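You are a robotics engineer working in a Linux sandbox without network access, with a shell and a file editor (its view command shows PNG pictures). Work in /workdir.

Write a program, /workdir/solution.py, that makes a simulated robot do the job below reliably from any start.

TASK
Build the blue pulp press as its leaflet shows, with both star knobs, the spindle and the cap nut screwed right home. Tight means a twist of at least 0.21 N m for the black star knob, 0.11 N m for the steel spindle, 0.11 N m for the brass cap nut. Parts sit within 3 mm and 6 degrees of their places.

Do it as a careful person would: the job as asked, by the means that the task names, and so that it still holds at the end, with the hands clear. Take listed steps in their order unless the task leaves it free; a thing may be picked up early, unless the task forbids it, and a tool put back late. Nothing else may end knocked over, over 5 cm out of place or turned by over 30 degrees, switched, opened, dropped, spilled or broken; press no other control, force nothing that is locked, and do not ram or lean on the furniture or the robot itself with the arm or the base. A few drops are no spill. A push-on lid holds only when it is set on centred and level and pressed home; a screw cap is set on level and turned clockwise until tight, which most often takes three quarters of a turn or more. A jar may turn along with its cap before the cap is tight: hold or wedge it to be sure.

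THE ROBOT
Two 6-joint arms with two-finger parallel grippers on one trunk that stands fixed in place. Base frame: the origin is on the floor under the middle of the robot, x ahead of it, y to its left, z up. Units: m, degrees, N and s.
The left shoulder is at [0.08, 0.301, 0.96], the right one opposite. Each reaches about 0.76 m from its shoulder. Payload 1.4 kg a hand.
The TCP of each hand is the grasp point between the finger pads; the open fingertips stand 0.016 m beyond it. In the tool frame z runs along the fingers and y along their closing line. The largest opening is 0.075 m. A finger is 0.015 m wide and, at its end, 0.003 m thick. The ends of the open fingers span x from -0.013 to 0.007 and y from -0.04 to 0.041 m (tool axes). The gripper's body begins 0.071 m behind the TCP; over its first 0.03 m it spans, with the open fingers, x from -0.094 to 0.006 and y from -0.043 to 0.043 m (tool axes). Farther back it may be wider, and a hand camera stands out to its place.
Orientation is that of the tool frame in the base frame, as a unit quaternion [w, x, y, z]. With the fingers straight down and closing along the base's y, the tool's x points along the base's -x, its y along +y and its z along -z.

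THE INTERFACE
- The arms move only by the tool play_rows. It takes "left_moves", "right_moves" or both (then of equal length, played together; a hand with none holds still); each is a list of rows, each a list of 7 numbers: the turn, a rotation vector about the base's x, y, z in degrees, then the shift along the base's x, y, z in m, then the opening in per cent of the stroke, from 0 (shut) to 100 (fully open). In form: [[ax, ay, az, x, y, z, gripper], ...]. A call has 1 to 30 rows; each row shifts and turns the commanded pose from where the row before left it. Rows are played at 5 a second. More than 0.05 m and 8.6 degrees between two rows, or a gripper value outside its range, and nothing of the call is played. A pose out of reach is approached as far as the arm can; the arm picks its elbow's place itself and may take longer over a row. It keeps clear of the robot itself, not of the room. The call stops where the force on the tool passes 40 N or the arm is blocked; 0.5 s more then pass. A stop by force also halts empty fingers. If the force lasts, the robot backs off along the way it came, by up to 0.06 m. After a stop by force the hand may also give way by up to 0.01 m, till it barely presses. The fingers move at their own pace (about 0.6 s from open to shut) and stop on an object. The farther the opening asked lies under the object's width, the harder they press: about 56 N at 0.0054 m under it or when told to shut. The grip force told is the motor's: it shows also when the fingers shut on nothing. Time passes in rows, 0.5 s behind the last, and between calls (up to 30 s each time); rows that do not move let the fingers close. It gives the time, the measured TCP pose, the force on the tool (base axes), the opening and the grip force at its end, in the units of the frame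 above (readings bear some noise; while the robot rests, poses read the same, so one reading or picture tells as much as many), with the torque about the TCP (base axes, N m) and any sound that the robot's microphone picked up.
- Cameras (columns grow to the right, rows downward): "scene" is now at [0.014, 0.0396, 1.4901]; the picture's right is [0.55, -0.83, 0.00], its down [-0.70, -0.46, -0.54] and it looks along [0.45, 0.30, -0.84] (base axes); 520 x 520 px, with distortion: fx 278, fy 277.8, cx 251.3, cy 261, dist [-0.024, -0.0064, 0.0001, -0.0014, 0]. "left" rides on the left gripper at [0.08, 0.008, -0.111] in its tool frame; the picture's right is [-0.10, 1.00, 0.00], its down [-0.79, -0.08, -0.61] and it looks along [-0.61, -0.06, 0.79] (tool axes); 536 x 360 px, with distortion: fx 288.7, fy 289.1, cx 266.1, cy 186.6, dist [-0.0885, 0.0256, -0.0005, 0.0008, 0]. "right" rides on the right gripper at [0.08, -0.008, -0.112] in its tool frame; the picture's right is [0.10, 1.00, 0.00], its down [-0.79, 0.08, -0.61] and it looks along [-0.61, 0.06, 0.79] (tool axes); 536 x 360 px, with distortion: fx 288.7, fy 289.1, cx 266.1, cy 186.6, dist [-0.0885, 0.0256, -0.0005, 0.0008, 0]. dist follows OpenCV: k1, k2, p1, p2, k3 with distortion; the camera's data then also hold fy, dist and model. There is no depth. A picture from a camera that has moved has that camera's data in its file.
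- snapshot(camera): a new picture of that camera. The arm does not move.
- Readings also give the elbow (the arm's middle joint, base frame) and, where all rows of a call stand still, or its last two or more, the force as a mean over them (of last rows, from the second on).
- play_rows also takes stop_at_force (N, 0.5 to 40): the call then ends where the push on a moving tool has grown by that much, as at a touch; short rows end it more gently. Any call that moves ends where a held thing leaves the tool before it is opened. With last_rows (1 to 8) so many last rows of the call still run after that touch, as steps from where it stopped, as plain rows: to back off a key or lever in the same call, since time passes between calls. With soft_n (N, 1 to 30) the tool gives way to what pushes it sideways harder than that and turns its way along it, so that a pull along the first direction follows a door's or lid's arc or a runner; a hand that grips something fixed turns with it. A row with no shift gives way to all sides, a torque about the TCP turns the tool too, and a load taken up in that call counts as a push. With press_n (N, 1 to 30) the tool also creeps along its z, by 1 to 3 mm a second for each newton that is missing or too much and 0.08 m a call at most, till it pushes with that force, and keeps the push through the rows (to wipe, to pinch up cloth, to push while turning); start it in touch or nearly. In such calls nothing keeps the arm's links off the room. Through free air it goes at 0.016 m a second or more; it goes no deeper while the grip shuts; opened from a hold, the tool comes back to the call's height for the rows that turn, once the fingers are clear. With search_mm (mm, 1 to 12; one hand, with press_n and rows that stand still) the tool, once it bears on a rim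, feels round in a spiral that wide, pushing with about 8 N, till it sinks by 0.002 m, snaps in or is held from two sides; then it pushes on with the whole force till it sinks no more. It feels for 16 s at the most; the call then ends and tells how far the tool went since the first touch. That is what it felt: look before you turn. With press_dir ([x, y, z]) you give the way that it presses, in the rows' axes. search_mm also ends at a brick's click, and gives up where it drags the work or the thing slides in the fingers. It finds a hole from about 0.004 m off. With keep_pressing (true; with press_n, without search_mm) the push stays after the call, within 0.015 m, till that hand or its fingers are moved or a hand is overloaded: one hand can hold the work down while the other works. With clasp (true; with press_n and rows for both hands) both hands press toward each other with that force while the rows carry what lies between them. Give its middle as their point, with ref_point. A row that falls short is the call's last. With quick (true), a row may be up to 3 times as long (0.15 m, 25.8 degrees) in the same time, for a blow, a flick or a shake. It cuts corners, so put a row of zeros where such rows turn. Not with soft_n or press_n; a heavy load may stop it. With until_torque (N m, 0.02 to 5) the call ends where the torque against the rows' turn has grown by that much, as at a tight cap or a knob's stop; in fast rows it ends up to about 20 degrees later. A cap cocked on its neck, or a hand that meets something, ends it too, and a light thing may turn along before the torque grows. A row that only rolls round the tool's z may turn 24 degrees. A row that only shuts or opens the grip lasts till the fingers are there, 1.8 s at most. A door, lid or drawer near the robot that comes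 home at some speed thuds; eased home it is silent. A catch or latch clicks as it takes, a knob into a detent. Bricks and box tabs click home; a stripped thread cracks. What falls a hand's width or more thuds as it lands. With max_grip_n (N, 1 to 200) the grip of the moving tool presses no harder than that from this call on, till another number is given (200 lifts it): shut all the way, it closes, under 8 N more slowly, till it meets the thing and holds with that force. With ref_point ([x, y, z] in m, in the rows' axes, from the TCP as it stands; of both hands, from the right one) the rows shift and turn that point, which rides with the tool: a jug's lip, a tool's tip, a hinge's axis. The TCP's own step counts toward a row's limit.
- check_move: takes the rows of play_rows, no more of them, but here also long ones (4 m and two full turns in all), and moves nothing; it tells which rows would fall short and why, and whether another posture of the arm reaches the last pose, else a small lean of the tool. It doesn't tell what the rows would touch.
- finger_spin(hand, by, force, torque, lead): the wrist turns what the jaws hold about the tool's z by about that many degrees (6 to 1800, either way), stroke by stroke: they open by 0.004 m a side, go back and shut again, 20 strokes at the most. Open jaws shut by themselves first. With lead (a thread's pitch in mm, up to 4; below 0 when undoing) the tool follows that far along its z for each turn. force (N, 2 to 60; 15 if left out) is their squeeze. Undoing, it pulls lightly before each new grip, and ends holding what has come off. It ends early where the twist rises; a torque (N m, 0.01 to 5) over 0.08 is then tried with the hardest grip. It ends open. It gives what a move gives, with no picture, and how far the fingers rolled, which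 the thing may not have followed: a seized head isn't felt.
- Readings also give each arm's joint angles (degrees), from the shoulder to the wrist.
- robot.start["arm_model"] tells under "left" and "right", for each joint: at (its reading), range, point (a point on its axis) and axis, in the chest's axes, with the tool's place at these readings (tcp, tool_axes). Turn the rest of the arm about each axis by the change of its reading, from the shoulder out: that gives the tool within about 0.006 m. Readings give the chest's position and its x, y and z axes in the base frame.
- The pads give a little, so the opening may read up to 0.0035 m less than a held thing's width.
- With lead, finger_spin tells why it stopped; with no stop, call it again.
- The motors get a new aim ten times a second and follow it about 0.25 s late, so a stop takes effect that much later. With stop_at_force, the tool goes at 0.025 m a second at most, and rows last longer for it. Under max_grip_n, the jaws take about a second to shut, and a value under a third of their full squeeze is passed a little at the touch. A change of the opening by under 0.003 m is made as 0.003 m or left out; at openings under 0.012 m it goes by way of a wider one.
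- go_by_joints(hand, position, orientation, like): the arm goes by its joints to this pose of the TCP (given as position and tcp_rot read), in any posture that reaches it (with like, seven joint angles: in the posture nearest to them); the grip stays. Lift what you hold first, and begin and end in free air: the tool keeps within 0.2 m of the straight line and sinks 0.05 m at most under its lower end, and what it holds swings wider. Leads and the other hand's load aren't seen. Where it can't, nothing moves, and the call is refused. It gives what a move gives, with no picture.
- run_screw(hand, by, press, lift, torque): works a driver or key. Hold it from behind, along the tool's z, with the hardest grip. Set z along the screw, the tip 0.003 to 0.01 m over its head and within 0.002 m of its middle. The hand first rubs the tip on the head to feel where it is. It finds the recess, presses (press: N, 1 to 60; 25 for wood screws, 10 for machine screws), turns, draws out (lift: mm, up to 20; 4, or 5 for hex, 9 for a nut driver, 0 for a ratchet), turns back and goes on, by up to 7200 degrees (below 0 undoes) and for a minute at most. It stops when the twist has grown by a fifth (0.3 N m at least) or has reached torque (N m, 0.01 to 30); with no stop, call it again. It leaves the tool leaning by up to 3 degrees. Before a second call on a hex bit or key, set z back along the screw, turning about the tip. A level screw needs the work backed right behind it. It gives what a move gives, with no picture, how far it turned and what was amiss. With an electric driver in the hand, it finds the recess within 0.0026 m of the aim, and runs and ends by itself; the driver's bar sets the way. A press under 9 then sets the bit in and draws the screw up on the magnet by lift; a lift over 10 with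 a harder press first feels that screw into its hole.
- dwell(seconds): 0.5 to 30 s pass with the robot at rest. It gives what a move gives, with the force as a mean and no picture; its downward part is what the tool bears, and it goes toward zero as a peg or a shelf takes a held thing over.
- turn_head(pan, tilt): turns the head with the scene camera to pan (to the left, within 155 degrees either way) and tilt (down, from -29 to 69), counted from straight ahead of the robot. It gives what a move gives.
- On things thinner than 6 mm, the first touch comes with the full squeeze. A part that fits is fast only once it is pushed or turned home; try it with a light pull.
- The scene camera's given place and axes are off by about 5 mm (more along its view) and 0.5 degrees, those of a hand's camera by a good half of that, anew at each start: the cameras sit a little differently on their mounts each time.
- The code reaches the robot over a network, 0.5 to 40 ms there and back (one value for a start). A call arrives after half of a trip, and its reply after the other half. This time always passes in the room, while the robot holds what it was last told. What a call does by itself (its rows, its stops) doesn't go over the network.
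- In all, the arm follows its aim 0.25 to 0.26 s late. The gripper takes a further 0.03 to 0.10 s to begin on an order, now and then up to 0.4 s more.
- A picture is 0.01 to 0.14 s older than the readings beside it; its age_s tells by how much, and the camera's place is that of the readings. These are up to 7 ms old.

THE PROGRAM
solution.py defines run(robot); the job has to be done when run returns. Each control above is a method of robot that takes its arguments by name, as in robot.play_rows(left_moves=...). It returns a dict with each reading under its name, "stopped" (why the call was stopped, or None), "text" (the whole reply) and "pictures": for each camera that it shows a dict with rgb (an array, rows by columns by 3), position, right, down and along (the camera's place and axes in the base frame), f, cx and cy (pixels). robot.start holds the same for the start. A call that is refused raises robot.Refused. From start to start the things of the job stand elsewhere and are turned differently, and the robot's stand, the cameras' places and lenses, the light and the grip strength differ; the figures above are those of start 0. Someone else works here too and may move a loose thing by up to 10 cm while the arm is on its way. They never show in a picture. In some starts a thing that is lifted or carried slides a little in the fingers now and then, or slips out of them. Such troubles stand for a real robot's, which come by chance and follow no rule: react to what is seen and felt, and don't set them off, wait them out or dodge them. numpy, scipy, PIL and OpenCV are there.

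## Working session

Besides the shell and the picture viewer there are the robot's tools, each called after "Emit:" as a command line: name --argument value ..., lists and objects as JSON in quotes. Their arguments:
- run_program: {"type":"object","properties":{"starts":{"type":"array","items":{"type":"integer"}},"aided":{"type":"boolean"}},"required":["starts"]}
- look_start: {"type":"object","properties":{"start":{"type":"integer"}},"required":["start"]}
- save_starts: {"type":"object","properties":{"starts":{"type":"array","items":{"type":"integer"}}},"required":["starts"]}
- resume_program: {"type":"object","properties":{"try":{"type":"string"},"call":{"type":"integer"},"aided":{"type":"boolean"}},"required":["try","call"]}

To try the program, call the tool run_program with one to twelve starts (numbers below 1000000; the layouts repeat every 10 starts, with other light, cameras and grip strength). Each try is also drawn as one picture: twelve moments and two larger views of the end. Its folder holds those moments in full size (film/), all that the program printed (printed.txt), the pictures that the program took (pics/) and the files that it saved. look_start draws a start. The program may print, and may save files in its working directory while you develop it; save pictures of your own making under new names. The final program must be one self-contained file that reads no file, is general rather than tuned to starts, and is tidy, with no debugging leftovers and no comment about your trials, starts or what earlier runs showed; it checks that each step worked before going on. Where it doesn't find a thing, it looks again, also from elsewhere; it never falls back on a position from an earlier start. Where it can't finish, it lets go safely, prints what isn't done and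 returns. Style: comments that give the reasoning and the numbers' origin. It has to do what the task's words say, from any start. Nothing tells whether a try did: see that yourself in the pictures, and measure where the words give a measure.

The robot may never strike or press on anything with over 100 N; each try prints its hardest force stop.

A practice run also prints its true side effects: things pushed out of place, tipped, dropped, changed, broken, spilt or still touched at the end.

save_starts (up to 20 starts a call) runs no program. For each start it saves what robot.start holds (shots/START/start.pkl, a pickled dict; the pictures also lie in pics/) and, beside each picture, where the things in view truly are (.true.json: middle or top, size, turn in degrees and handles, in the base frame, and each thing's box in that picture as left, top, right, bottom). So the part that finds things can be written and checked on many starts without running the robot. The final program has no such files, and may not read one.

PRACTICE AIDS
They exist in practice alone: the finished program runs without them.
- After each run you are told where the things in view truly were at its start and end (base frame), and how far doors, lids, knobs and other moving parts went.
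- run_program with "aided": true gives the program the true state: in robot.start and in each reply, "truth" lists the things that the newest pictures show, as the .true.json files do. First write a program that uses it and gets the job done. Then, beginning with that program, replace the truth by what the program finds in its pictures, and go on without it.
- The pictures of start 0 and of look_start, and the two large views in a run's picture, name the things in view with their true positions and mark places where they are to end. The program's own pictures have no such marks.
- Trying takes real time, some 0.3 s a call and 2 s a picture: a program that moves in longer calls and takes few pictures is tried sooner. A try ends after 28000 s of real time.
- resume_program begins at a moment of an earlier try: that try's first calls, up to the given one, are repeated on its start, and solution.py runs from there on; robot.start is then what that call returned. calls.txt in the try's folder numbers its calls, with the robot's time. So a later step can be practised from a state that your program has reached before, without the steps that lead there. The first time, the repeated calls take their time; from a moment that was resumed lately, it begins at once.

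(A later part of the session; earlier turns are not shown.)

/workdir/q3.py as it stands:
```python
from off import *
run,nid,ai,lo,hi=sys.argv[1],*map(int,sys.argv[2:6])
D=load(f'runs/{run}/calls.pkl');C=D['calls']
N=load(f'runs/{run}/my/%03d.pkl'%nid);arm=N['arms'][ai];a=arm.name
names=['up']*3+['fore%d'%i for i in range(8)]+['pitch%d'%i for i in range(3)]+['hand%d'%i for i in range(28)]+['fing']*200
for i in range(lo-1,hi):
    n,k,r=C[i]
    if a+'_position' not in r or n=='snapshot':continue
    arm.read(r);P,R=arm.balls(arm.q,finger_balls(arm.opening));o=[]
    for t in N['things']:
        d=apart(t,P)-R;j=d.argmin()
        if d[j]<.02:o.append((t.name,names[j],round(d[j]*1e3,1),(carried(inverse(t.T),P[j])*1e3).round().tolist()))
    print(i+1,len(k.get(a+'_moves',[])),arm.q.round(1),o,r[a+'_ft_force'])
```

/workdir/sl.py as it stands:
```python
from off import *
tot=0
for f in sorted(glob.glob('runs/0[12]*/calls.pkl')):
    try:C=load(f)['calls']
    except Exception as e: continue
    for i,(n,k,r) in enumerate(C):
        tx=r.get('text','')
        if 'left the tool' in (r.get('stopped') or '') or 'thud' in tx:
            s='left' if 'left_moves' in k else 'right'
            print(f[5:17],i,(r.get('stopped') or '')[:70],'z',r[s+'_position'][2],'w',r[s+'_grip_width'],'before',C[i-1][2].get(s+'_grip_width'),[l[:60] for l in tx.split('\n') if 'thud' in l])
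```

```bash
cd /workdir && grep -n "plan cup" -A32 runs/026_start80/dev.txt | cut -c1-220 | head -60
```

```text
19:[72] plan cup 0.90 0 -25 60.00 292.50 True
20-[77] eye #2 0.84 1.00
21-[79] eye #3 0.78 1.00
22-   trim [[0.2,0.2,0.3]] rot [-0.5 -0.  -0.1]
23-   trim [[0.3,-0.3,-2.2 0.7,0.6,-1.2]] rot [ 0.3  0.1 -0.2]
24-[84] grip [-0.3 -0.1  0.2 -0.7 -0.4  1.5] 0.0452
25-[86] hold #4 0.78 0.75 0.68 [ 0.   0.8  0.   0.6  0.3 -0.1] inhand [-1.1  0.3  8.9] -24.10
26-[91] hold #5 0.89 0.86 0.77 [ 0.   4.2  0.   2.9  0.1 -0.4] inhand [0.2 0.4 7.9] -20.00
27-[97] sight #6 0.85 0.82 inhand [0.2 0.4 7.8] -20.00
28-   trim [[-1.7,0.8,0.1 -1.1,0.5,0.2 -0.9,0.4,0.0 -0.9,0.4,0.1]] rot [ 0.3  1.1 -2.1]
29-[104] sight #7 0.80 0.79 inhand [0.7 0.4 7.3] -19.10
30-[104] miss [-0.7  1.  -2.1  1.7 -0.2 -0.3]
31-   trim [[1.7,-0.2,-0.3 1.4,0.0,-0.1 0.1,0.4,-0.1]] rot [-1.2 -0.1  1.1]
32-[109] sight #8 0.80 0.77 inhand [0.7 0.4 7.3] -19.10
33-[109] miss [-1.1 -0.2  1.1 -0.3  0.5 -0.6]
34-[110] depth 0.0017 [ -0.7  -2.1 128.8  -0.2  -1.6  -3.6]
35-[111] depth 0.0026 [ -1.3  -0.7 127.7  -2.5  -2.   -2.7]
36-   trim [[-1.7,0.1,-0.4 -1.1,-0.1,-0.4 0.3,0.6,0.9]] rot [ 0.   0.4 -1.1]
37-[118] sight #9 0.74 0.75 inhand [0.4 0.3 5.8] -19.60
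38-[118] miss [ 1.5 -0.3 -1.   1.6  1.9 -0.9]
39-   trim [[1.6,1.9,-0.9 1.2,2.0,-0.7 0.7,0.4,-0.5]] rot [ 1.1 -1.2  1.6]
40-[123] sight #10 0.80 0.75 inhand [0.5 0.3 5.6] -19.80
41-[123] miss [ 0.6 -1.1  1.5 -0.3  0.3 -0.9]
42-[124] depth 0.0007 [  1.2  -0.3 129.2  -0.7  -0.8  -4.6]
43-[126] hold #11 0.79 0.76 0.67 [-0.  -0.1 -0.  -0.2 -0.1 -0.9] inhand [0.4 0.2 4.7] -19.90
44-   trim [[-0.9,1.8,-1.5 -1.2,1.8,-1.9 -0.8,1.6,-1.6 0.2,-0.5,-0.7]] rot [ 0.5 -0.6  0.4]
45-[132] sight #12 0.49 0.75 inhand [0.3 0.2 4.7] -20.00
46-[132] miss [ 1.  -1.   0.3  2.7  2.3 -1.2]
47-   trim [[2.7,2.3,-1.2 2.9,1.1,-1.0 0.3,-1.2,-2.0 0.8,-1.3,-1.9 0.5,-1.2,-1.9 -0.1,-0.7,-2.0]] rot [ 0.7 -1.4  1.6]
48-[140] sight #13 0.50 0.75 inhand [0.1 0.2 4.9] -19.90
49-[140] miss [ 0.4 -1.4  1.5  0.  -0.3 -1.9]
50-[141] depth 0.0005 [  2.1  -0.9 129.2  -0.1  -2.9  -4.8]
51-[146] sight #14 0.53 0.73 inhand [-0.7  0.1  4.9] -21.10
--
93:[237] plan cup 0.75 0 -25 60.00 240.00 False
94-   trim [[-0.8,0.4,-0.5]] rot [0.1 0.  0. ]
95:[245] plan cup 0.94 0 30 97.50 90.00 True
96-[249] eye #28 0.84 1.00
97-[251] eye #29 0.80 1.00
98-   trim [[-1.5,-1.5,-2.0]] rot [-0.1  0.3  0. ]
99-   trim [[-1.9,-0.6,-2.7 -1.7,-0.5,-2.0 -0.2,0.3,-1.2 0.0,0.2,-0.2]] rot [ 0.1 -0.2 -0.6]
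100-[258] grip [-0.1  0.2  0.5  0.4 -0.3  1.3] 0.0448
101-[260] hold #30 0.83 0.80 0.71 [-0.2  0.2  0.1 -0.1  0.4 -1.2] inhand [0.8 0.3 7.8] 30.30
102-[265] hold #31 0.93 0.90 0.81 [-0.1 -0.1  0.1 -0.1  0.1  0. ] inhand [0.8 0.3 7.8] 30.20
103-[270] sight #32 0.83 0.90 inhand [0.7 0.3 7.9] 30.20
104-   trim [[0.6,0.7,-0.3]] rot [0.4 0.1 0. ]
105-[274] sight #33 0.82 0.88 inhand [0.7 0.3 7.9] 30.30
106-[274] miss [ 0.5  0.   0.2 -0.5  1.8 -1.1]
107-   trim [[-0.5,1.8,-1.1 0.1,-0.7,-1.1]] rot [ 0.2 -0.1  0.3]
108-[278] sight #34 0.85 0.87 inhand [0.7 0.3 7.9] 30.30
109-[278] miss [ 0.2 -0.2  0.3  0.  -1.1 -1.2]
110-[279] depth 0.0054 [ 0.4 -0.8  8.4  2.  -1.   0.1]
111-   trim [[2.0,-1.0,0.0 1.1,-0.5,-0.3 0.4,-0.0,-0.4]] rot [ 0.9 -0.4 -1. ]
112-[283] seat [ 0.9 -0.3  7.1  1.   0.  -0.1]
113-[288] sight #35 0.79 0.86
114-[288] set cup [-0.1  -0.16  0.16] 0.12 -7.08 0.86
115-   truth [([0.352, 0.324, 0.768], 152.0, 0)]
116-== checkpoint cup 288 t 481.1 wall 874 cpu 103 MB 433
117-[288] plan dish 0.86 0 -15 105.00 105.00 True
118-[296] eye #36 0.54 0.89
```

```bash
cd /workdir && python3 q3.py 026_start80 8 0 86 126 | cut -c1-260; python3 - <<'EOF'
import cv2,numpy as np
ims=[cv2.imread(f'/workdir/runs/026_start80/my/{n}.jpg') for n in ('008_0','008_1','010_0','010_1')]
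im=np.vstack([np.hstack(ims[:2]),np.hstack(ims[2:])]);cv2.imwrite('/tmp/t.png',cv2.resize(im,None,fx=.75,fy=.75,interpolation=cv2.INTER_AREA))
EOF
```

```text
87 10 [-21.4  13.6 111.8  73.4 103.6 -37.3] [('cup', 'fing', np.float64(-0.8), [-22.0, 12.0, 33.0])] [0.0, 1.0, -3.3]
88 15 [ 18.3  10.6 135.   33.2 114.1 -94.4] [('cup', 'fing', np.float64(-0.8), [-22.0, 12.0, 33.0])] [4.3, -1.6, -0.6]
89 8 [ 18.   16.1 138.   24.7 114.1 -95. ] [('cup', 'fing', np.float64(-0.8), [-22.0, 12.0, 33.0])] [0.6, -2.1, 1.8]
90 9 [ 16.6  20.6 137.6  20.7 114.1 -96.1] [('base', 'fing', np.float64(15.5), [21.0, -66.0, 50.0]), ('cup', 'fing', np.float64(-0.8), [-22.0, 12.0, 33.0])] [-3.0, -0.1, 1.1]
92 0 [ 16.5  20.7 137.6  20.2 114.1 -96.5] [('base', 'fing', np.float64(15.1), [22.0, -65.0, 49.0]), ('cup', 'fing', np.float64(-0.8), [-22.0, 12.0, 33.0])] [-4.0, -0.9, 1.1]
93 0 [ 16.5  20.7 137.5  20.2 114.1 -96.5] [('base', 'fing', np.float64(14.9), [23.0, -65.0, 49.0]), ('cup', 'fing', np.float64(-0.8), [-22.0, 12.0, 33.0])] [-2.7, -0.7, 2.1]
94 0 [ 16.5  20.8 137.4  20.2 114.1 -96.5] [('base', 'fing', np.float64(14.8), [23.0, -65.0, 49.0]), ('cup', 'fing', np.float64(-0.8), [-22.0, 12.0, 33.0])] [-3.0, -0.1, 1.3]
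95 0 [ 16.5  20.8 137.4  20.2 114.2 -96.4] [('base', 'fing', np.float64(14.7), [23.0, -65.0, 49.0]), ('cup', 'fing', np.float64(-0.8), [-22.0, 12.0, 33.0])] [-1.9, 0.1, 1.9]
98 11 [ 14.6  20.5 138.2  18.8 109.9 -98. ] [('base', 'fing', np.float64(17.3), [22.0, -67.0, 41.0]), ('cup', 'fing', np.float64(-0.8), [-22.0, 12.0, 33.0])] [2.7, -2.1, -2.0]
99 3 [ 14.6  20.5 138.3  18.7 109.9 -97. ] [('base', 'fing', np.float64(17.0), [21.0, -67.0, 41.0]), ('cup', 'fing', np.float64(-0.8), [-22.0, 12.0, 33.0])] [-2.2, 0.4, 1.5]
100 3 [ 14.6  20.5 138.2  18.7 109.9 -95.9] [('base', 'fing', np.float64(16.4), [21.0, -66.0, 42.0]), ('cup', 'fing', np.float64(-0.8), [-22.0, 12.0, 33.0])] [-0.1, -0.1, -1.3]
101 3 [ 14.6  20.5 138.2  18.7 109.9 -95.7] [('base', 'fing', np.float64(16.4), [21.0, -66.0, 41.0]), ('cup', 'fing', np.float64(-0.8), [-22.0, 12.0, 33.0])] [-1.7, 0.3, 1.8]
102 1 [ 14.6  20.5 138.1  18.7 109.9 -95.7] [('base', 'fing', np.float64(16.4), [21.0, -66.0, 42.0]), ('cup', 'fing', np.float64(-0.8), [-22.0, 12.0, 33.0])] [-1.4, 1.5, -0.9]
105 3 [ 14.6  20.5 138.2  18.7 109.9 -97.3] [('base', 'fing', np.float64(17.1), [22.0, -67.0, 41.0]), ('cup', 'fing', np.float64(-0.8), [-22.0, 12.0, 33.0])] [0.0, -1.6, -0.6]
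106 3 [ 14.5  20.5 138.2  18.7 109.9 -99.2] [('base', 'fing', np.float64(17.7), [23.0, -67.0, 41.0]), ('cup', 'fing', np.float64(-0.8), [-22.0, 12.0, 33.0])] [-0.2, -0.9, -1.0]
107 1 [ 14.5  20.5 138.2  18.7 109.9 -99.2] [('base', 'fing', np.float64(17.7), [24.0, -67.0, 41.0]), ('cup', 'fing', np.float64(-0.8), [-22.0, 12.0, 33.0])] [0.2, 0.2, -0.5]
110 14 [ 14.5  22.2 138.3  18.1 110.6 -99.2] [('base', 'fing', np.float64(11.5), [23.0, -76.0, 30.0]), ('cup', 'fing', np.float64(-0.8), [-22.0, 12.0, 33.0])] [-2.2, 0.9, 3.5]
111 9 [ 14.1  22.2 138.4  17.1 110.1 -98.5] [('base', 'fing', np.float64(10.7), [-21.0, -93.0, 30.0]), ('cup', 'fing', np.float64(-0.9), [-22.0, 12.0, 33.0])] [-1.1, -2.1, 5.5]
112 8 [ 14.1  20.5 138.2  17.1 110.1 -98.5] [('base', 'fing', np.float64(13.3), [25.0, -62.0, 42.0]), ('cup', 'fing', np.float64(-0.9), [-22.0, 12.0, 33.0])] [1.4, -0.3, -2.0]
113 8 [ 13.9  20.2 138.3  18.1 109.2 -98.8] [('base', 'fing', np.float64(16.2), [23.0, -65.0, 41.0]), ('cup', 'fing', np.float64(-0.9), [-22.0, 12.0, 33.0])] [2.1, -1.7, -2.4]
114 3 [ 13.9  20.2 138.3  18.3 109.2 -98.2] [('base', 'fing', np.float64(15.9), [23.0, -65.0, 41.0]), ('cup', 'fing', np.float64(-0.9), [-22.0, 12.0, 33.0])] [-0.4, 1.1, 1.2]
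115 3 [ 14.1  20.6 138.2  18.4 109.1 -97.3] [('base', 'fing', np.float64(16.0), [-19.0, -95.0, 35.0]), ('cup', 'fing', np.float64(-0.9), [-22.0, 12.0, 33.0])] [-1.8, 1.3, 1.5]
116 1 [ 14.1  20.6 138.1  18.4 109.1 -97.2] [('base', 'fing', np.float64(16.1), [-18.0, -95.0, 35.0]), ('cup', 'fing', np.float64(-0.9), [-22.0, 12.0, 33.0])] [-1.5, 1.0, -0.3]
119 3 [ 14.1  20.6 138.2  18.4 109.1 -98.6] [('base', 'fing', np.float64(16.1), [-18.0, -94.0, 35.0]), ('cup', 'fing', np.float64(-0.9), [-22.0, 12.0, 33.0])] [-0.9, -0.2, -0.2]
120 3 [  13.7   20.6  138.3   18.3  109.1 -100.4] [('base', 'fing', np.float64(16.2), [-19.0, -92.0, 35.0]), ('cup', 'fing', np.float64(-0.9), [-22.0, 12.0, 33.0])] [-0.2, -2.0, -1.6]
121 1 [  13.7   20.6  138.3   18.3  109.1 -100.4] [('base', 'fing', np.float64(16.3), [-19.0, -92.0, 35.0]), ('cup', 'fing', np.float64(-0.9), [-22.0, 12.0, 33.0])] [-1.1, 0.0, 0.2]
124 14 [  13.8   22.   138.3   17.7  109.6 -100.4] [('base', 'fing', np.float64(10.8), [24.0, -75.0, 30.0]), ('cup', 'fing', np.float64(-0.9), [-22.0, 12.0, 33.0])] [-1.9, -0.6, 6.6]
125 8 [  13.8   20.8  138.4   17.6  109.6 -100.4] [('base', 'fing', np.float64(15.6), [24.0, -64.0, 39.0]), ('cup', 'fing', np.float64(-0.9), [-22.0, 12.0, 33.0])] [1.1, -0.1, -2.5]
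```

View /tmp/t.png

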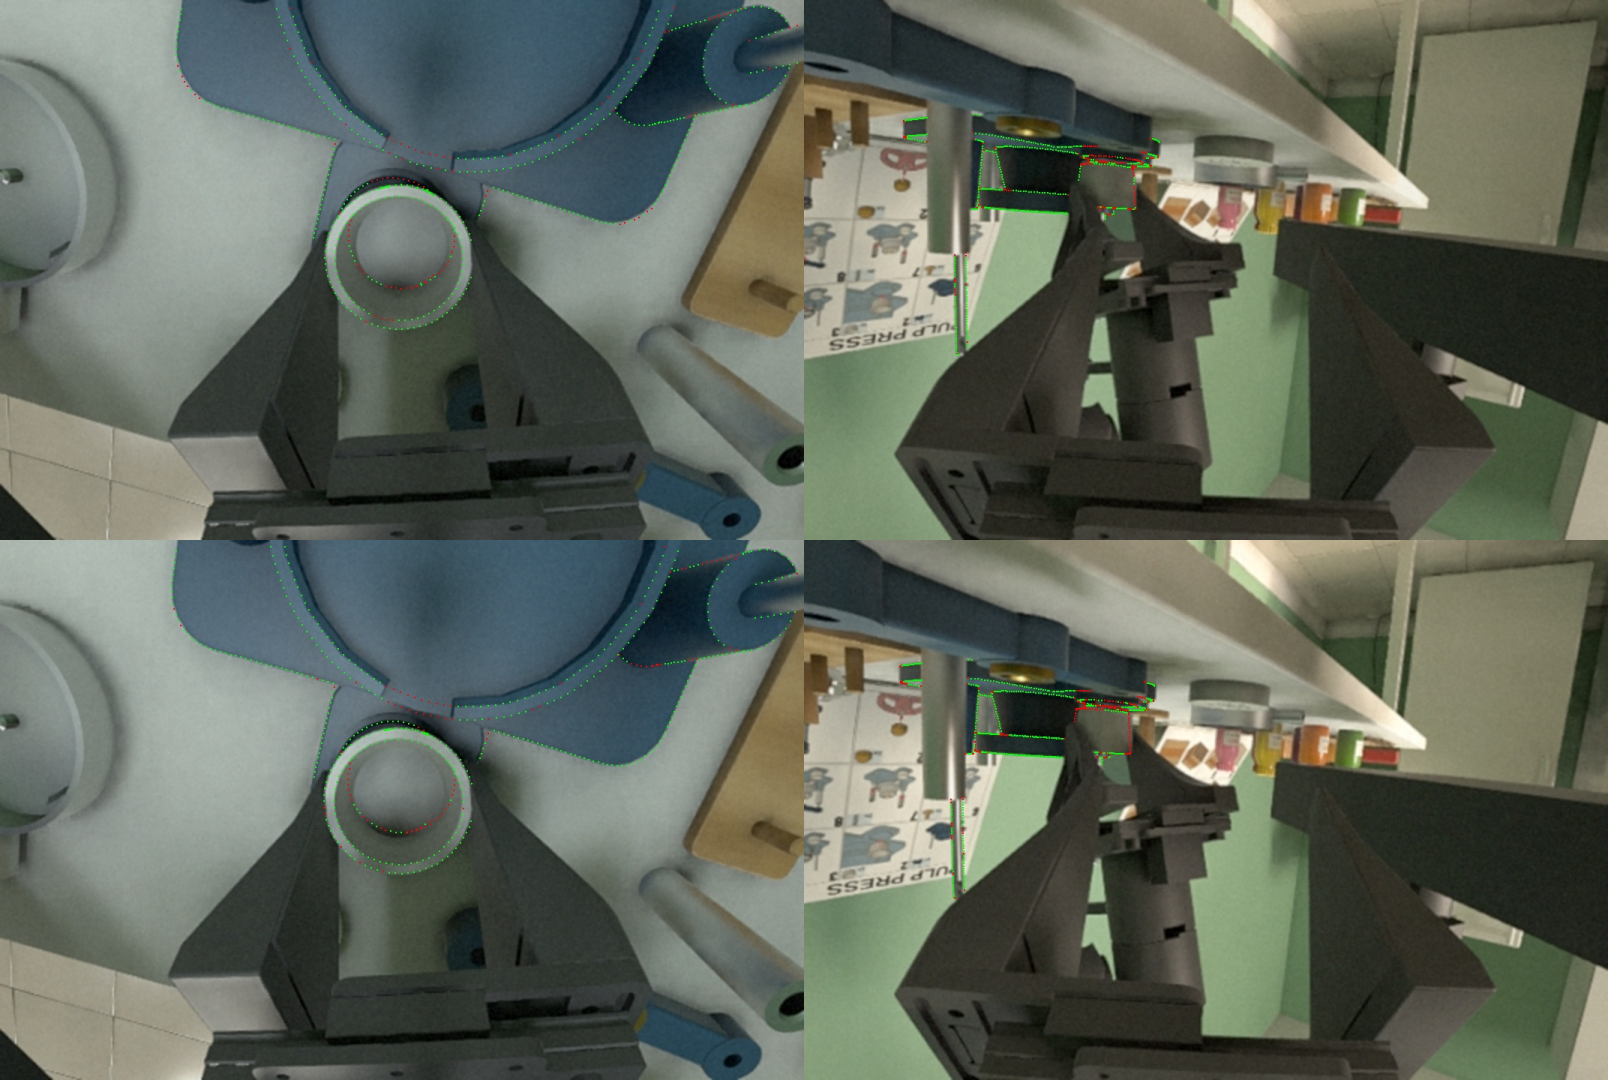

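```bash
cd /workdir && python3 sl.py | cut -c1-200 | tail -30; for f in runs/026_start8[3-6]; do echo $f; grep -n "mishap" $f/dev.txt | cut -c1-150; done
```

```text
020_start30/ 240 stopped in row 1 (left hand): the held thing left the tool; the comman z 0.7796 w 0.0211 before 0.063 []
020_start30/ 1442 stopped in row 27 (left hand): the held thing left the tool; the comma z 0.922 w 0.0256 before 0.0326 []
020_start30/ 1490 stopped in row 25 (left hand): the held thing left the tool; the comma z 0.926 w 0.0061 before 0.0326 []
020_start30/ 1589 stopped in row 23 (left hand): the held thing left the tool; the comma z 0.921 w 0.0 before 0.032 []
020_start30/ 1648 stopped in row 25 (left hand): the held thing left the tool; the comma z 0.9225 w 0.0 before 0.0323 []
020_start30/ 1658 stopped in row 22 (left hand): the held thing left the tool; the comma z 0.9238 w 0.0 before 0.0323 []
020_start32/ 1159  z 0.9175 w 0.0305 before 0.0307 ['heard: thud, thud, thud, thud']
020_start32/ 1163 stopped in row 13 (right hand): the held thing left the tool; the comm z 0.9329 w 0.0 before 0.0302 []
020_start34/ 787 stopped in row 12 (left hand): the held thing left the tool; the comma z 0.9383 w 0.0 before 0.0314 []
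020_start35/ 491 stopped in row 7 (right hand): the held thing left the tool; the comma z 0.887 w 0.0169 before None ['heard: thud']
020_start38/ 684 stopped in row 12 (right hand): the held thing left the tool; the comm z 0.9367 w 0.0007 before 0.0314 []
023_start40/ 807 stopped in row 5 (left hand): the held thing left the tool; the comman z 0.8698 w 0.0 before None []
023_start49/ 576 stopped in row 6 (left hand): the held thing left the tool; the comman z 0.9829 w 0.0 before 0.005 []
024_start50/ 471 stopped in row 6 (left hand): the held thing left the tool; the comman z 0.8557 w 0.0 before 0.0192 []
024_start56/ 1261 stopped in row 26 (left hand): the held thing left the tool; the comma z 0.9779 w 0.0 before 0.0249 []
025_start68/ 381  z 0.9367 w 0.0387 before 0.0187 ['heard: thud']
025_start68/ 609 stopped in row 9 (right hand): the held thing left the tool; the comma z 0.8146 w 0.0169 before 0.0321 []
026_start80/ 1407  z 0.9524 w 0.0448 before 0.0249 ['heard: thud']
026_start88/ 157  z 0.9077 w 0.0252 before 0.0051 ['heard: thud']
026_start89/ 186 stopped in row 3 (left hand): the held thing left the tool; the comman z 0.8704 w 0.0 before 0.0048 ['heard: thud, thud']
runs/026_start83
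27:[95] mishap forced drop
291:[676] mishap the fingers missed the knob
runs/026_start84
106:[268] mishap the ram is not where it was
573:[1187] mishap forced loss
585:[1223] mishap forced drop
815:[1565] mishap the nut is not where it was
runs/026_start85
186:[466] mishap forced loss
404:[874] mishap the spindle is not where it was
427:[931] mishap the fingers don't get round the spindle
runs/026_start86
91:[220] mishap forced drop
433:[899] mishap the fingers missed the spindle
452:[948] mishap there is less room round the spindle than it seemed
582:[1235] mishap forced loss
```

```bash
cd /workdir && sed -n 268,300p runs/026_start83/dev.txt | cut -c1-200; echo; sed -n 800,835p runs/026_start84/dev.txt | cut -c1-200
```

```text
[643] step 120.00 120.34 0.11
[644] step 128.00 128.12 0.0800
[644] stroke True False 128.12 0.0800 0.0316 0.0004
   trim [[3.1,2.3,2.7 2.5,2.8,1.4 1.6,1.3,1.0]] rot [-0.3  0.   0.3]
[652] step 8.00 7.03 0.20
[653] step 16.00 15.31 0.0700
[654] step 24.00 23.18 0.15
[655] step 32.00 31.82 0.16
[656] step 40.00 39.58 0.15
[657] step 48.00 47.48 0.19
[658] step 56.00 55.72 0.17
[659] step 64.00 63.82 0.19
[660] step 72.00 71.34 0.28
[661] step 80.00 79.30 0.33
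[662] step 87.56 86.68 0.33
[663] step 95.11 93.72 0.56
[664] step 97.56 96.08 0.59
[665] step 99.56 97.96 0.63
[665] stroke True True 97.96 0.63 0.0317 0.0000
[670] eye #81 0.63 0.97
   true [([0.51, 0.005, 0.91], 6.0, 0), ([0.497, -0.388, 0.75], -163.0, 0)]
[670] high [  0.    0.  -50.1  -0.    0.   -0.1]
   trim [[28.0,11.0,5.7 27.7,11.5,5.0 27.8,11.4,6.1 27.2,11.3,5.6 20.0,10.2,3.9]] rot [-0.2 -4.6  0.6]
[676] mishap the fingers missed the knob
   truth before [([0.51, 0.005, 0.91], 6.0, 0), ([0.497, -0.388, 0.75], -163.0, 0)]
[678] strokes knob 0.54 0 50 120.00 120.00
[681] eye #82 0.58 0.97
   true [([0.51, 0.005, 0.91], 6.0, 0), ([0.497, -0.388, 0.75], -163.0, 0)]
[683] eye #83 0.75 0.97
   true [([0.51, 0.005, 0.91], 6.0, 0), ([0.497, -0.388, 0.75], -163.0, 0)]
   trim [[2.5,-0.9,5.4 -0.5,1.6,0.1]] rot [ 0.5  0.7 -0.2]
   trim [[0.3,0.8,0.2]] rot [-0.1 -0.2  0.1]
[689] step 8.00 6.99 0.44

[1546] step 22.00 20.90 0.35
[1547] step 24.67 23.29 0.53
[1547] stroke True True 23.29 0.53 0.0238 -0.0001
[1552] eye #163 0.37 0.85
   true [([0.511, -0.02, 0.958], -45.0, 0)]
[1552] high [  -0.    -0.  -169.3    0.    -0.    -0.3]
[1554] step 4.00 3.02 0.36
[1555] step 6.44 5.43 0.31
[1556] step 10.00 8.99 0.29
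[1557] step 14.00 13.23 0.13
[1558] step 18.00 17.53 0.17
[1559] step 22.00 20.87 0.39
[1560] step 24.00 22.48 0.43
[1560] stroke True True 22.48 0.43 0.0238 -0.0003
[1565] eye #164 0.24 0.85
[1565] mishap the nut is not where it was
[1574] at seat #165 0.22 0.49 0.54 0.53 [  0.2   1.4 168.2   0.8   1.    0.8]
   truth before [([0.511, -0.02, 0.958], -45.0, 0)]
[1574] strokes nut 0.59 1 60 225.00 112.50
[1578] eye #166 0.61 1.00
   true [([0.511, -0.02, 0.958], -45.0, 0)]
[1580] eye #167 0.64 1.00
   true [([0.511, -0.02, 0.958], -45.0, 0)]
   trim [[-0.6,2.3,-2.5 -1.3,1.9,-2.3 -0.5,1.1,-1.7]] rot [-0.4  0.4 -0.1]
   trim [[-0.2,0.4,-2.7 -0.4,0.4,-3.4 -0.1,0.1,-3.0 -0.5,0.0,-3.7 -0.9,-0.1,-1.9 -0.6,-0.1,-2.1 -0.7,0.0,-1.0]] rot [-0.1  0.9 -0.1]
[1593] step 8.00 6.78 0.42
[1594] step 10.00 9.18 0.43
[1594] stroke True True 9.18 0.43 0.0244 0.0000
[1598] eye #168 0.61 1.00
   true [([0.511, -0.02, 0.958], -45.0, 0)]
[1598] high [  0.    0.  159.   -0.   -0.    0.1]
[1600] sight #169 0.64 0.68
[1600] set nut [ 0.23 -0.41  0.57] 0.21 159.00 0.68
   truth [([0.511, -0.02, 0.958], -45.0, 0)]
== checkpoint nut 1600 t 2841.1 wall 7065 cpu 230 MB 443
```

```bash
cd /workdir && sed -n 388,445p runs/026_start85/dev.txt | cut -c1-220; echo; sed -n 418,470p runs/026_start86/dev.txt | cut -c1-220
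```

```text
[844] set knob [ 0.42 -0.97 -0.21] 2.30 126.97 0.68
   truth [([0.51, 0.055, 0.91], 81.0, 0), ([0.51, -0.095, 0.91], 115.0, 0)]
== checkpoint knob 844 t 1572.8 wall 3319 cpu 170 MB 444
[844] staging 0.0121 0.47 0.78
[844] plan spindle 0.78 1 185 150.00 157.50 False
[849] lying #101 16.94 1.00 [0.  0.  1.  1.2 1.1 0. ]
   true [([0.63, -0.213, 0.755], -85.0, 90)]
[851] lying #102 16.97 1.00 [-0.   0.   1.  -0.8 -0.2  0. ]
   true [([0.63, -0.213, 0.755], -85.0, 90)]
   trim [[0.4,-0.6,0.0]] rot [-0.5 -0.   0.9]
   trim [[0.1,-0.0,-1.3 -0.1,-0.0,-1.5 -0.1,-0.0,-1.4 0.1,-0.0,-1.1]] rot [-0.1  0.   0.1]
[858] grip [ 0.1 -0.  -0.1  0.1  0.   1.6] 0.0157
[860] hold #103 0.61 0.60 0.50 [-0.1 -0.1  0.2 -0.1 -0.4 -0.3] inhand [ 0.7  1.6 25. ] 60.50
   trim [[0.9,0.5,0.4]] rot [-0.1 -0.   0.1]
[869] plan spindle 0.78 0 55 352.50 37.50 True
[874] lying #104 -7.37 1.00 [ 2.1 -8.2 88.9 75.3  1.5  0. ]
[874] mishap the spindle is not where it was
[885] glints 27.90 27.60 -0.30 27.40 16.60 2.30 -0.30 -2.90 -8.50 -6.30 -2.90
[896] spindle #105 49.33
[896] again #106 True
   truth [([0.371, -0.007, 0.755], 150.0, 90)] believed [0.378, -0.01, 0.749]
[896] staging 0.0778 0.45 0.72
[896] plan spindle 0.78 1 180 157.50 202.50 False
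[899] lying #107 19.29 1.00 [-0.  -0.  -0.   0.9  0.3  0. ]
   true [([0.371, -0.007, 0.755], 150.0, 90)]
[901] lying #108 17.43 0.97 [-0.  -0.   0.  -0.4 -0.2  0. ]
   true [([0.371, -0.007, 0.755], 150.0, 90)]
   trim [[0.6,0.4,0.6]] rot [ 0.1 -0.2 -0.1]
   trim [[-0.0,-1.0,-2.0 -0.1,-0.9,-1.9 -0.3,-0.6,-1.8 -0.1,-0.3,-1.2]] rot [-0.  -0.1 -0.1]
[908] grip [0.  0.1 0.1 0.2 0.4 1.7] 0.0157
[910] hold #109 0.50 0.47 0.38 [-0.1 -0.8  0.2 -1.9 -0.  -0.3] inhand [-2.3 -2.  25.4] -115.30
   trim [[1.7,-1.0,0.9]] rot [ 0.1 -0.2 -0.2]
[917] plan spindle 0.74 1 60 315.00 90.00 True
[920] lying #110 18.06 1.00 [-22.7  38.5   0.9  10.8   8.5   0. ]
   true [([0.351, -0.11, 0.755], 31.0, 90)]
[922] lying #111 16.48 1.00 [-23.   38.3  -0.   -0.3   0.4   0. ]
   true [([0.351, -0.11, 0.755], 31.0, 90)]
   trim [[-1.4,-0.5,0.2]] rot [0.5 0.6 0. ]
   trim [[-0.1,-0.7,-9.6 -1.4,-1.0,-9.6 -4.3,-1.7,-8.6 -3.8,-1.4,-8.1 -3.8,-1.1,-8.6 -3.9,-1.3,-8.4 -3.5,-2.1,-8.8]] rot [ 1.1 -1.8 -0.7]
[931] mishap the fingers don't get round the spindle
[932] plan spindle 0.72 1 60 315.00 90.00 True
[935] lying #112 17.97 1.00 [-23.   38.3   0.   -0.3  -0.4   0. ]
   true [([0.351, -0.11, 0.755], 31.0, 90)]
[937] lying #113 16.78 1.00 [-23.   38.3   0.    0.2   0.4   0. ]
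   true [([0.351, -0.11, 0.755], 31.0, 90)]
   trim [[1.4,-0.2,3.4]] rot [ 0.2 -0.2  0.1]
   trim [[2.0,0.2,0.0 0.5,-0.2,-0.7]] rot [ 0.2 -0.4  0.2]
[942] grip [-0.2  0.4 -0.2 -0.3  0.2  1.2] 0.0286
[944] hold #114 0.63 0.59 0.50 [-0.  -0.2  0.  -0.  -0.1 -0. ] inhand [-0.8 -0.1  8.8] 59.80
[949] hold #115 0.70 0.65 0.56 [-0.   0.   0.   0.1 -0.  -0.2] inhand [-0.7 -0.2  8.5] 59.80
[953] sight #116 0.68 0.62 inhand [-1.3 -0.   9.4] 59.30
   trim [[0.4,-1.1,0.5 -0.7,0.6,-0.2 -0.7,0.6,0.1 -0.8,0.6,-0.1 -0.8,0.4,-0.1 -0.8,0.6,-0.2 -0.3,0.8,0.8 0.0,-0.8,-0.1 0.3,-0.2,0.5]] rot [ 0.9 -0.3 -1. ]
[965] sight #117 0.70 0.64 inhand [-1.3 -0.1  9.4] 59.30
[965] miss [ 0.7 -0.  -1.1  0.4 -1.4 -0.6]
   trim [[0.4,-1.4,-0.6 -1.1,0.4,-1.8 -0.9,0.7,-0.5 -0.9,0.6,-0.4 -0.7,0.3,1.2 0.4,-0.9,1.6 -0.1,-1.1,0.3 0.2,-0.5,0.9 -0.2,-0.0,0.1]] rot [ 1.6 -0.2 -1.6]
[976] sight #118 0.68 0.65 inhand [-1.2 -0.1  9.2] 59.40
[976] miss [ 1.7 -0.6 -1.7  0.3  0.5  1. ]
[977] depth 0.0075 [  -0.3   -2.9 -137.1    0.2    0.5  -24.7]

   true [([0.51, 0.055, 0.91], 106.0, 0), ([0.51, 0.205, 0.91], -169.0, 0)]
[884] high [  0.    0.  -21.3   0.    0.1  -0.6]
[886] sight #102 0.77 0.63
[886] set knob [-0.23 -0.74 -0.7 ] 1.80 -18.38 0.63
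   truth [([0.51, 0.055, 0.91], 106.0, 0), ([0.51, 0.205, 0.91], -169.0, 0)]
== checkpoint knob 886 t 1604.6 wall 3310 cpu 173 MB 440
[886] staging 0.0000 0.44 0.78
[886] plan spindle 0.70 1 185 135.00 157.50 False
[891] lying #103 20.08 1.00 [ 0.  -0.  -2.  -2.2 -0.   0. ]
   true [([0.635, -0.06, 0.755], 172.0, 90)]
[893] lying #104 21.11 1.00 [-0.  -0.  -0.   1.2 -1.   0. ]
   true [([0.635, -0.06, 0.755], 172.0, 90)]
   trim [[-0.2,-1.6,0.1]] rot [-0.2  0.2 -0.1]
   trim [[-1.0,-1.7,-4.5 -0.9,-1.6,-3.9 0.3,-0.8,1.0]] rot [ 0.1  0.1 -0.1]
[899] grip [-0.1 -0.1  0.1 -0.4  0.8 -0.4] 0.0000
[899] mishap the fingers missed the spindle
[910] glints 34.20 34.10 34.30 34.20 34.00 34.30 -1.40
[919] spindle #105 51.44
[919] again #106 True
   truth [([0.651, -0.063, 0.755], -8.0, 90)] believed [0.656, -0.055, 0.747]
[919] staging 0.0000 0.21 0.73
[919] plan spindle 0.25 1 140 345.00 0.0000 False
[922] lying #107 10.19 0.93 [ 0.  -0.   0.   0.   1.7  0. ]
   true [([0.651, -0.063, 0.755], -8.0, 90)]
[924] lying #108 7.09 1.00 [-0.  -0.   0.  -0.7 -1.   0. ]
   true [([0.651, -0.063, 0.755], -8.0, 90)]
   trim [[-1.8,-0.5,-0.2]] rot [0.  0.3 0.2]
   trim [[1.2,-0.8,-2.1 -2.1,-0.3,-6.0 -2.0,-0.2,-6.3 -2.1,-0.2,-6.4 -1.1,0.1,-2.4 -0.4,-0.1,-1.6 -1.3,-0.2,-3.0]] rot [0.7 0.3 0.3]
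[934] grip [-0.7 -0.4 -0.3  1.3  0.4  3.6] 0.0281
[936] hold #109 0.52 0.57 0.48 [-0.1  0.9 -0.1 -0.1 -0.3  1. ] inhand [ 3.  -0.2 11.1] 140.20
   trim [[1.2,0.2,0.9]] rot [-0.1 -0.2 -0.2]
[944] plan spindle 0.52 1 70 352.50 112.50 True
[948] lying #110 19.35 1.00 [-12.5   7.1   1.   -0.    3.    0. ]
   true [([0.34, 0.045, 0.754], -121.0, 90)]
[948] mishap there is less room round the spindle than it seemed
[950] staging 0.34 0.45 0.73
[950] plan spindle 0.77 0 185 150.00 165.00 False
[955] lying #111 16.68 1.00 [-12.6   7.   -0.   -1.7  -0.4   0. ]
   true [([0.34, 0.045, 0.754], -121.0, 90)]
[957] lying #112 16.46 1.00 [-12.6   7.   -0.   -1.7  -0.4   0. ]
   true [([0.34, 0.045, 0.754], -121.0, 90)]
   trim [[-0.8,-0.3,-1.0]] rot [-0.1 -0.2 -0.2]
   trim [[1.5,-2.1,-3.5 1.5,-1.6,-3.7 1.7,-1.9,-3.2 1.3,-1.7,-3.0 1.3,-1.4,-2.8 1.4,-1.6,-2.5 1.3,-1.5,-2.3]] rot [-1.4 -1.4  2.2]
[967] grip [ 1.3  1.3 -2.2 -0.5  0.9  3.8] 0.0156
[969] hold #113 0.46 0.38 0.37 [-0.3  0.1  0.3  0.4  0.4 -1.5] inhand [ 0.4  2.4 26. ] 50.00
   trim [[2.1,-1.6,3.7 1.9,-1.5,3.2 0.2,0.1,0.4]] rot [ 0.1  0.3 -0.8]
[979] plan spindle 0.59 1 55 345.00 135.00 True
[985] lying #114 19.00 1.00 [12.4 -7.   1.  -2.   1.   0. ]
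   true [([0.339, 0.041, 0.754], 61.0, 90)]
[987] lying #115 18.85 1.00 [12.4 -6.9  0.   0.2  0.4  0. ]
   true [([0.339, 0.041, 0.754], 61.0, 90)]
   trim [[-0.5,-2.3,-0.1 -0.3,-1.7,0.5]] rot [-0.3  0.1 -0. ]
   trim [[0.1,1.0,-0.9]] rot [ 0.1 -0.  -0. ]
```

```bash
cd /workdir && sed -n 236,250p runs/026_start83/dev.txt | cut -c1-200; python3 q3.py 026_start83 81 0 660 680 | sed 's/np.float64//g' | cut -c1-330; python3 - <<'EOF'
import cv2,numpy as np
ims=[cv2.imread(f'/workdir/runs/026_start83/my/{n}.jpg') for n in ('080_0','081_0')]
im=np.hstack(ims[:2]);cv2.imwrite('/tmp/t.png',cv2.resize(im,None,fx=.75,fy=.75,interpolation=cv2.INTER_AREA))
EOF
```

```text
[587] stroke False False 127.22 0.10 0.0326 0.0042
[591] stroke False False 127.27 0.10 0.0322 0.0038
[595] eye #78 0.60 0.97
   true [([0.51, 0.005, 0.914], -16.0, 0), ([0.497, -0.388, 0.75], -163.0, 0)]
[595] high [ 0.   0.  12.  -0.   0.1  3.4]
[597] stroke False False 127.86 0.0800 0.0320 0.0034
[601] stroke False False 127.75 0.10 0.0320 0.0029
[605] stroke False False 127.54 0.13 0.0320 0.0025
[609] eye #79 0.63 0.91
   true [([0.51, 0.005, 0.913], -17.0, 0), ([0.497, -0.388, 0.75], -163.0, 0)]
[609] high [ 0.   0.  -7.6 -0.   0.1  2.2]
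[611] stroke False False 127.59 0.0700 0.0319 0.0022
[615] stroke False False 127.17 0.0700 0.0320 0.0017
[619] stroke False False 128.01 0.0900 0.0320 0.0013
[623] eye #80 0.61 0.97
660 3 [ 29.6  25.9 104.8  -4.   79.5  -5.3] [('base', 'fing', (5.0), [-82.0, 9.0, 163.0]), ('yoke', 'fing', (0.8), [82.0, -9.0, 21.0]), ('knob', 'fing', (-6.2), [-11.0, -1.0, 13.0]), ('pillar', 'fing', (18.7), [2.0, 10.0, 101.0])] [-5.5, 1.5, 2.4]
661 3 [ 27.5  26.8 102.9  -1.8  71.4 -11.5] [('base', 'fing', (5.4), [-81.0, 10.0, 175.0]), ('yoke', 'fing', (2.2), [80.0, -11.0, 22.0]), ('knob', 'fing', (-5.1), [-11.0, 2.0, 15.0])] [-4.9, 0.5, 1.3]
662 3 [ 25.8  28.6  99.5   2.5  64.4 -17.7] [('base', 'fing', (5.0), [-82.0, 9.0, 168.0]), ('yoke', 'fing', (2.3), [77.0, -13.0, 22.0]), ('knob', 'fing', (-5.4), [-13.0, -5.0, 14.0])] [-5.1, -0.3, 1.0]
663 3 [ 24.3  30.5  96.    6.8  57.9 -24.1] [('base', 'fing', (5.0), [-80.0, 10.0, 168.0]), ('yoke', 'fing', (1.9), [75.0, -13.0, 22.0]), ('knob', 'fing', (-5.7), [-13.0, -3.0, 13.0])] [-7.2, -0.8, 2.5]
664 3 [ 23.9  31.3  94.4   9.   55.9 -26.4] [('base', 'fing', (5.1), [-79.0, 11.0, 168.0]), ('yoke', 'fing', (2.0), [74.0, -13.0, 22.0]), ('knob', 'fing', (-5.4), [-13.0, -2.0, 13.0])] [-8.1, -0.3, 2.0]
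665 3 [ 23.6  32.   92.9  11.   54.5 -28.4] [('base', 'fing', (5.2), [-79.0, 11.0, 168.0]), ('yoke', 'fing', (1.9), [74.0, -14.0, 22.0]), ('knob', 'fing', (-5.2), [-9.0, 9.0, 15.0])] [-7.6, -0.6, 1.3]
666 1 [ 23.6  32.   92.7  11.1  54.4 -28.4] [('base', 'fing', (5.6), [-78.0, 11.0, 169.0]), ('yoke', 'fing', (3.0), [74.0, -14.0, 23.0]), ('knob', 'fing', (-4.8), [-9.0, 9.0, 16.0])] [1.5, 0.0, 1.1]
667 1 [ 23.6  32.   92.7  11.1  54.4 -28.4] [('base', 'fing', (12.6), [-81.0, 18.0, 169.0]), ('yoke', 'fing', (5.5), [76.0, -21.0, 23.0]), ('knob', 'fing', (2.1), [-15.0, 12.0, 5.0])] [0.9, -0.6, 0.5]
668 21 [ 45.7  48.   59.4  57.9 137.1  64.4] [('yoke', 'fing', (3.1), [45.0, 12.0, 23.0]), ('knob', 'fing', (13.3), [26.0, 16.0, 9.0])] [-10.0, 3.9, 1.7]
669 2 [ 45.8  48.   59.5  57.8 137.2  64.4] [('yoke', 'fing', (2.5), [46.0, 12.0, 23.0]), ('knob', 'fing', (13.3), [26.0, 16.0, 9.0])] [-8.6, 3.3, 2.2]
671 3 [ 45.8  48.1  59.2  58.1 137.2  65.1] [('yoke', 'fing', (3.0), [44.0, 15.0, 19.0]), ('knob', 'fing', (13.3), [26.0, 17.0, 9.0])] [-4.2, -2.6, 4.2]
672 3 [ 45.8  48.1  59.5  58.2 137.3  67. ] [('yoke', 'fing', (2.6), [44.0, 15.0, 19.0]), ('knob', 'fing', (12.8), [25.0, 16.0, 9.0])] [-13.0, 2.6, 2.0]
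673 3 [ 45.8  48.5  58.7  58.9 137.5  67.3] [('yoke', 'fing', (1.9), [44.0, 14.0, 19.0]), ('knob', 'fing', (12.3), [25.0, 17.0, 9.0])] [-19.8, 4.9, 2.7]
674 3 [ 45.3  48.7  58.5  57.9 138.5  68.6] [('yoke', 'fing', (1.7), [46.0, 6.0, 22.0]), ('knob', 'fing', (8.7), [18.0, 20.0, 12.0])] [-21.6, 2.3, 3.5]
675 3 [ 46.1  48.5  58.8  59.2 138.2  68.4] [('yoke', 'fing', (3.0), [44.0, 15.0, 19.0]), ('knob', 'fing', (13.3), [26.0, 16.0, 10.0])] [-0.9, -4.8, 4.2]
676 1 [ 46.1  48.5  58.8  58.  137.3  68.5] [('base', 'fing', (17.6), [-64.0, -21.0, 170.0]), ('yoke', 'fing', (7.7), [61.0, 18.0, 28.0]), ('knob', 'fing', (5.3), [23.0, -5.0, 10.0])] [2.1, -4.8, 0.7]
677 1 [ 46.1  48.4  59.1  57.8 137.2  68.5] [('base', 'fing', (18.3), [-69.0, -24.0, 169.0]), ('yoke', 'fing', (6.2), [55.0, 18.0, 23.0]), ('knob', 'fing', (6.0), [22.0, -11.0, 10.0])] [-1.6, 0.4, -0.2]
678 11 [ 46.   48.3  50.7  66.4 137.2  68.1] [('knob', 'fing', (15.6), [32.0, 1.0, 39.0])] [-6.4, 7.7, -2.8]
679 0 [ 46.   48.3  50.4  66.5 137.2  68.1] [('knob', 'fing', (16.8), [32.0, 2.0, 40.0])] [1.4, -2.2, 1.0]
680 8 [ 42.2  50.9  40.6  69.6 135.5  64.5] [] [-4.3, 4.9, -1.6]
```

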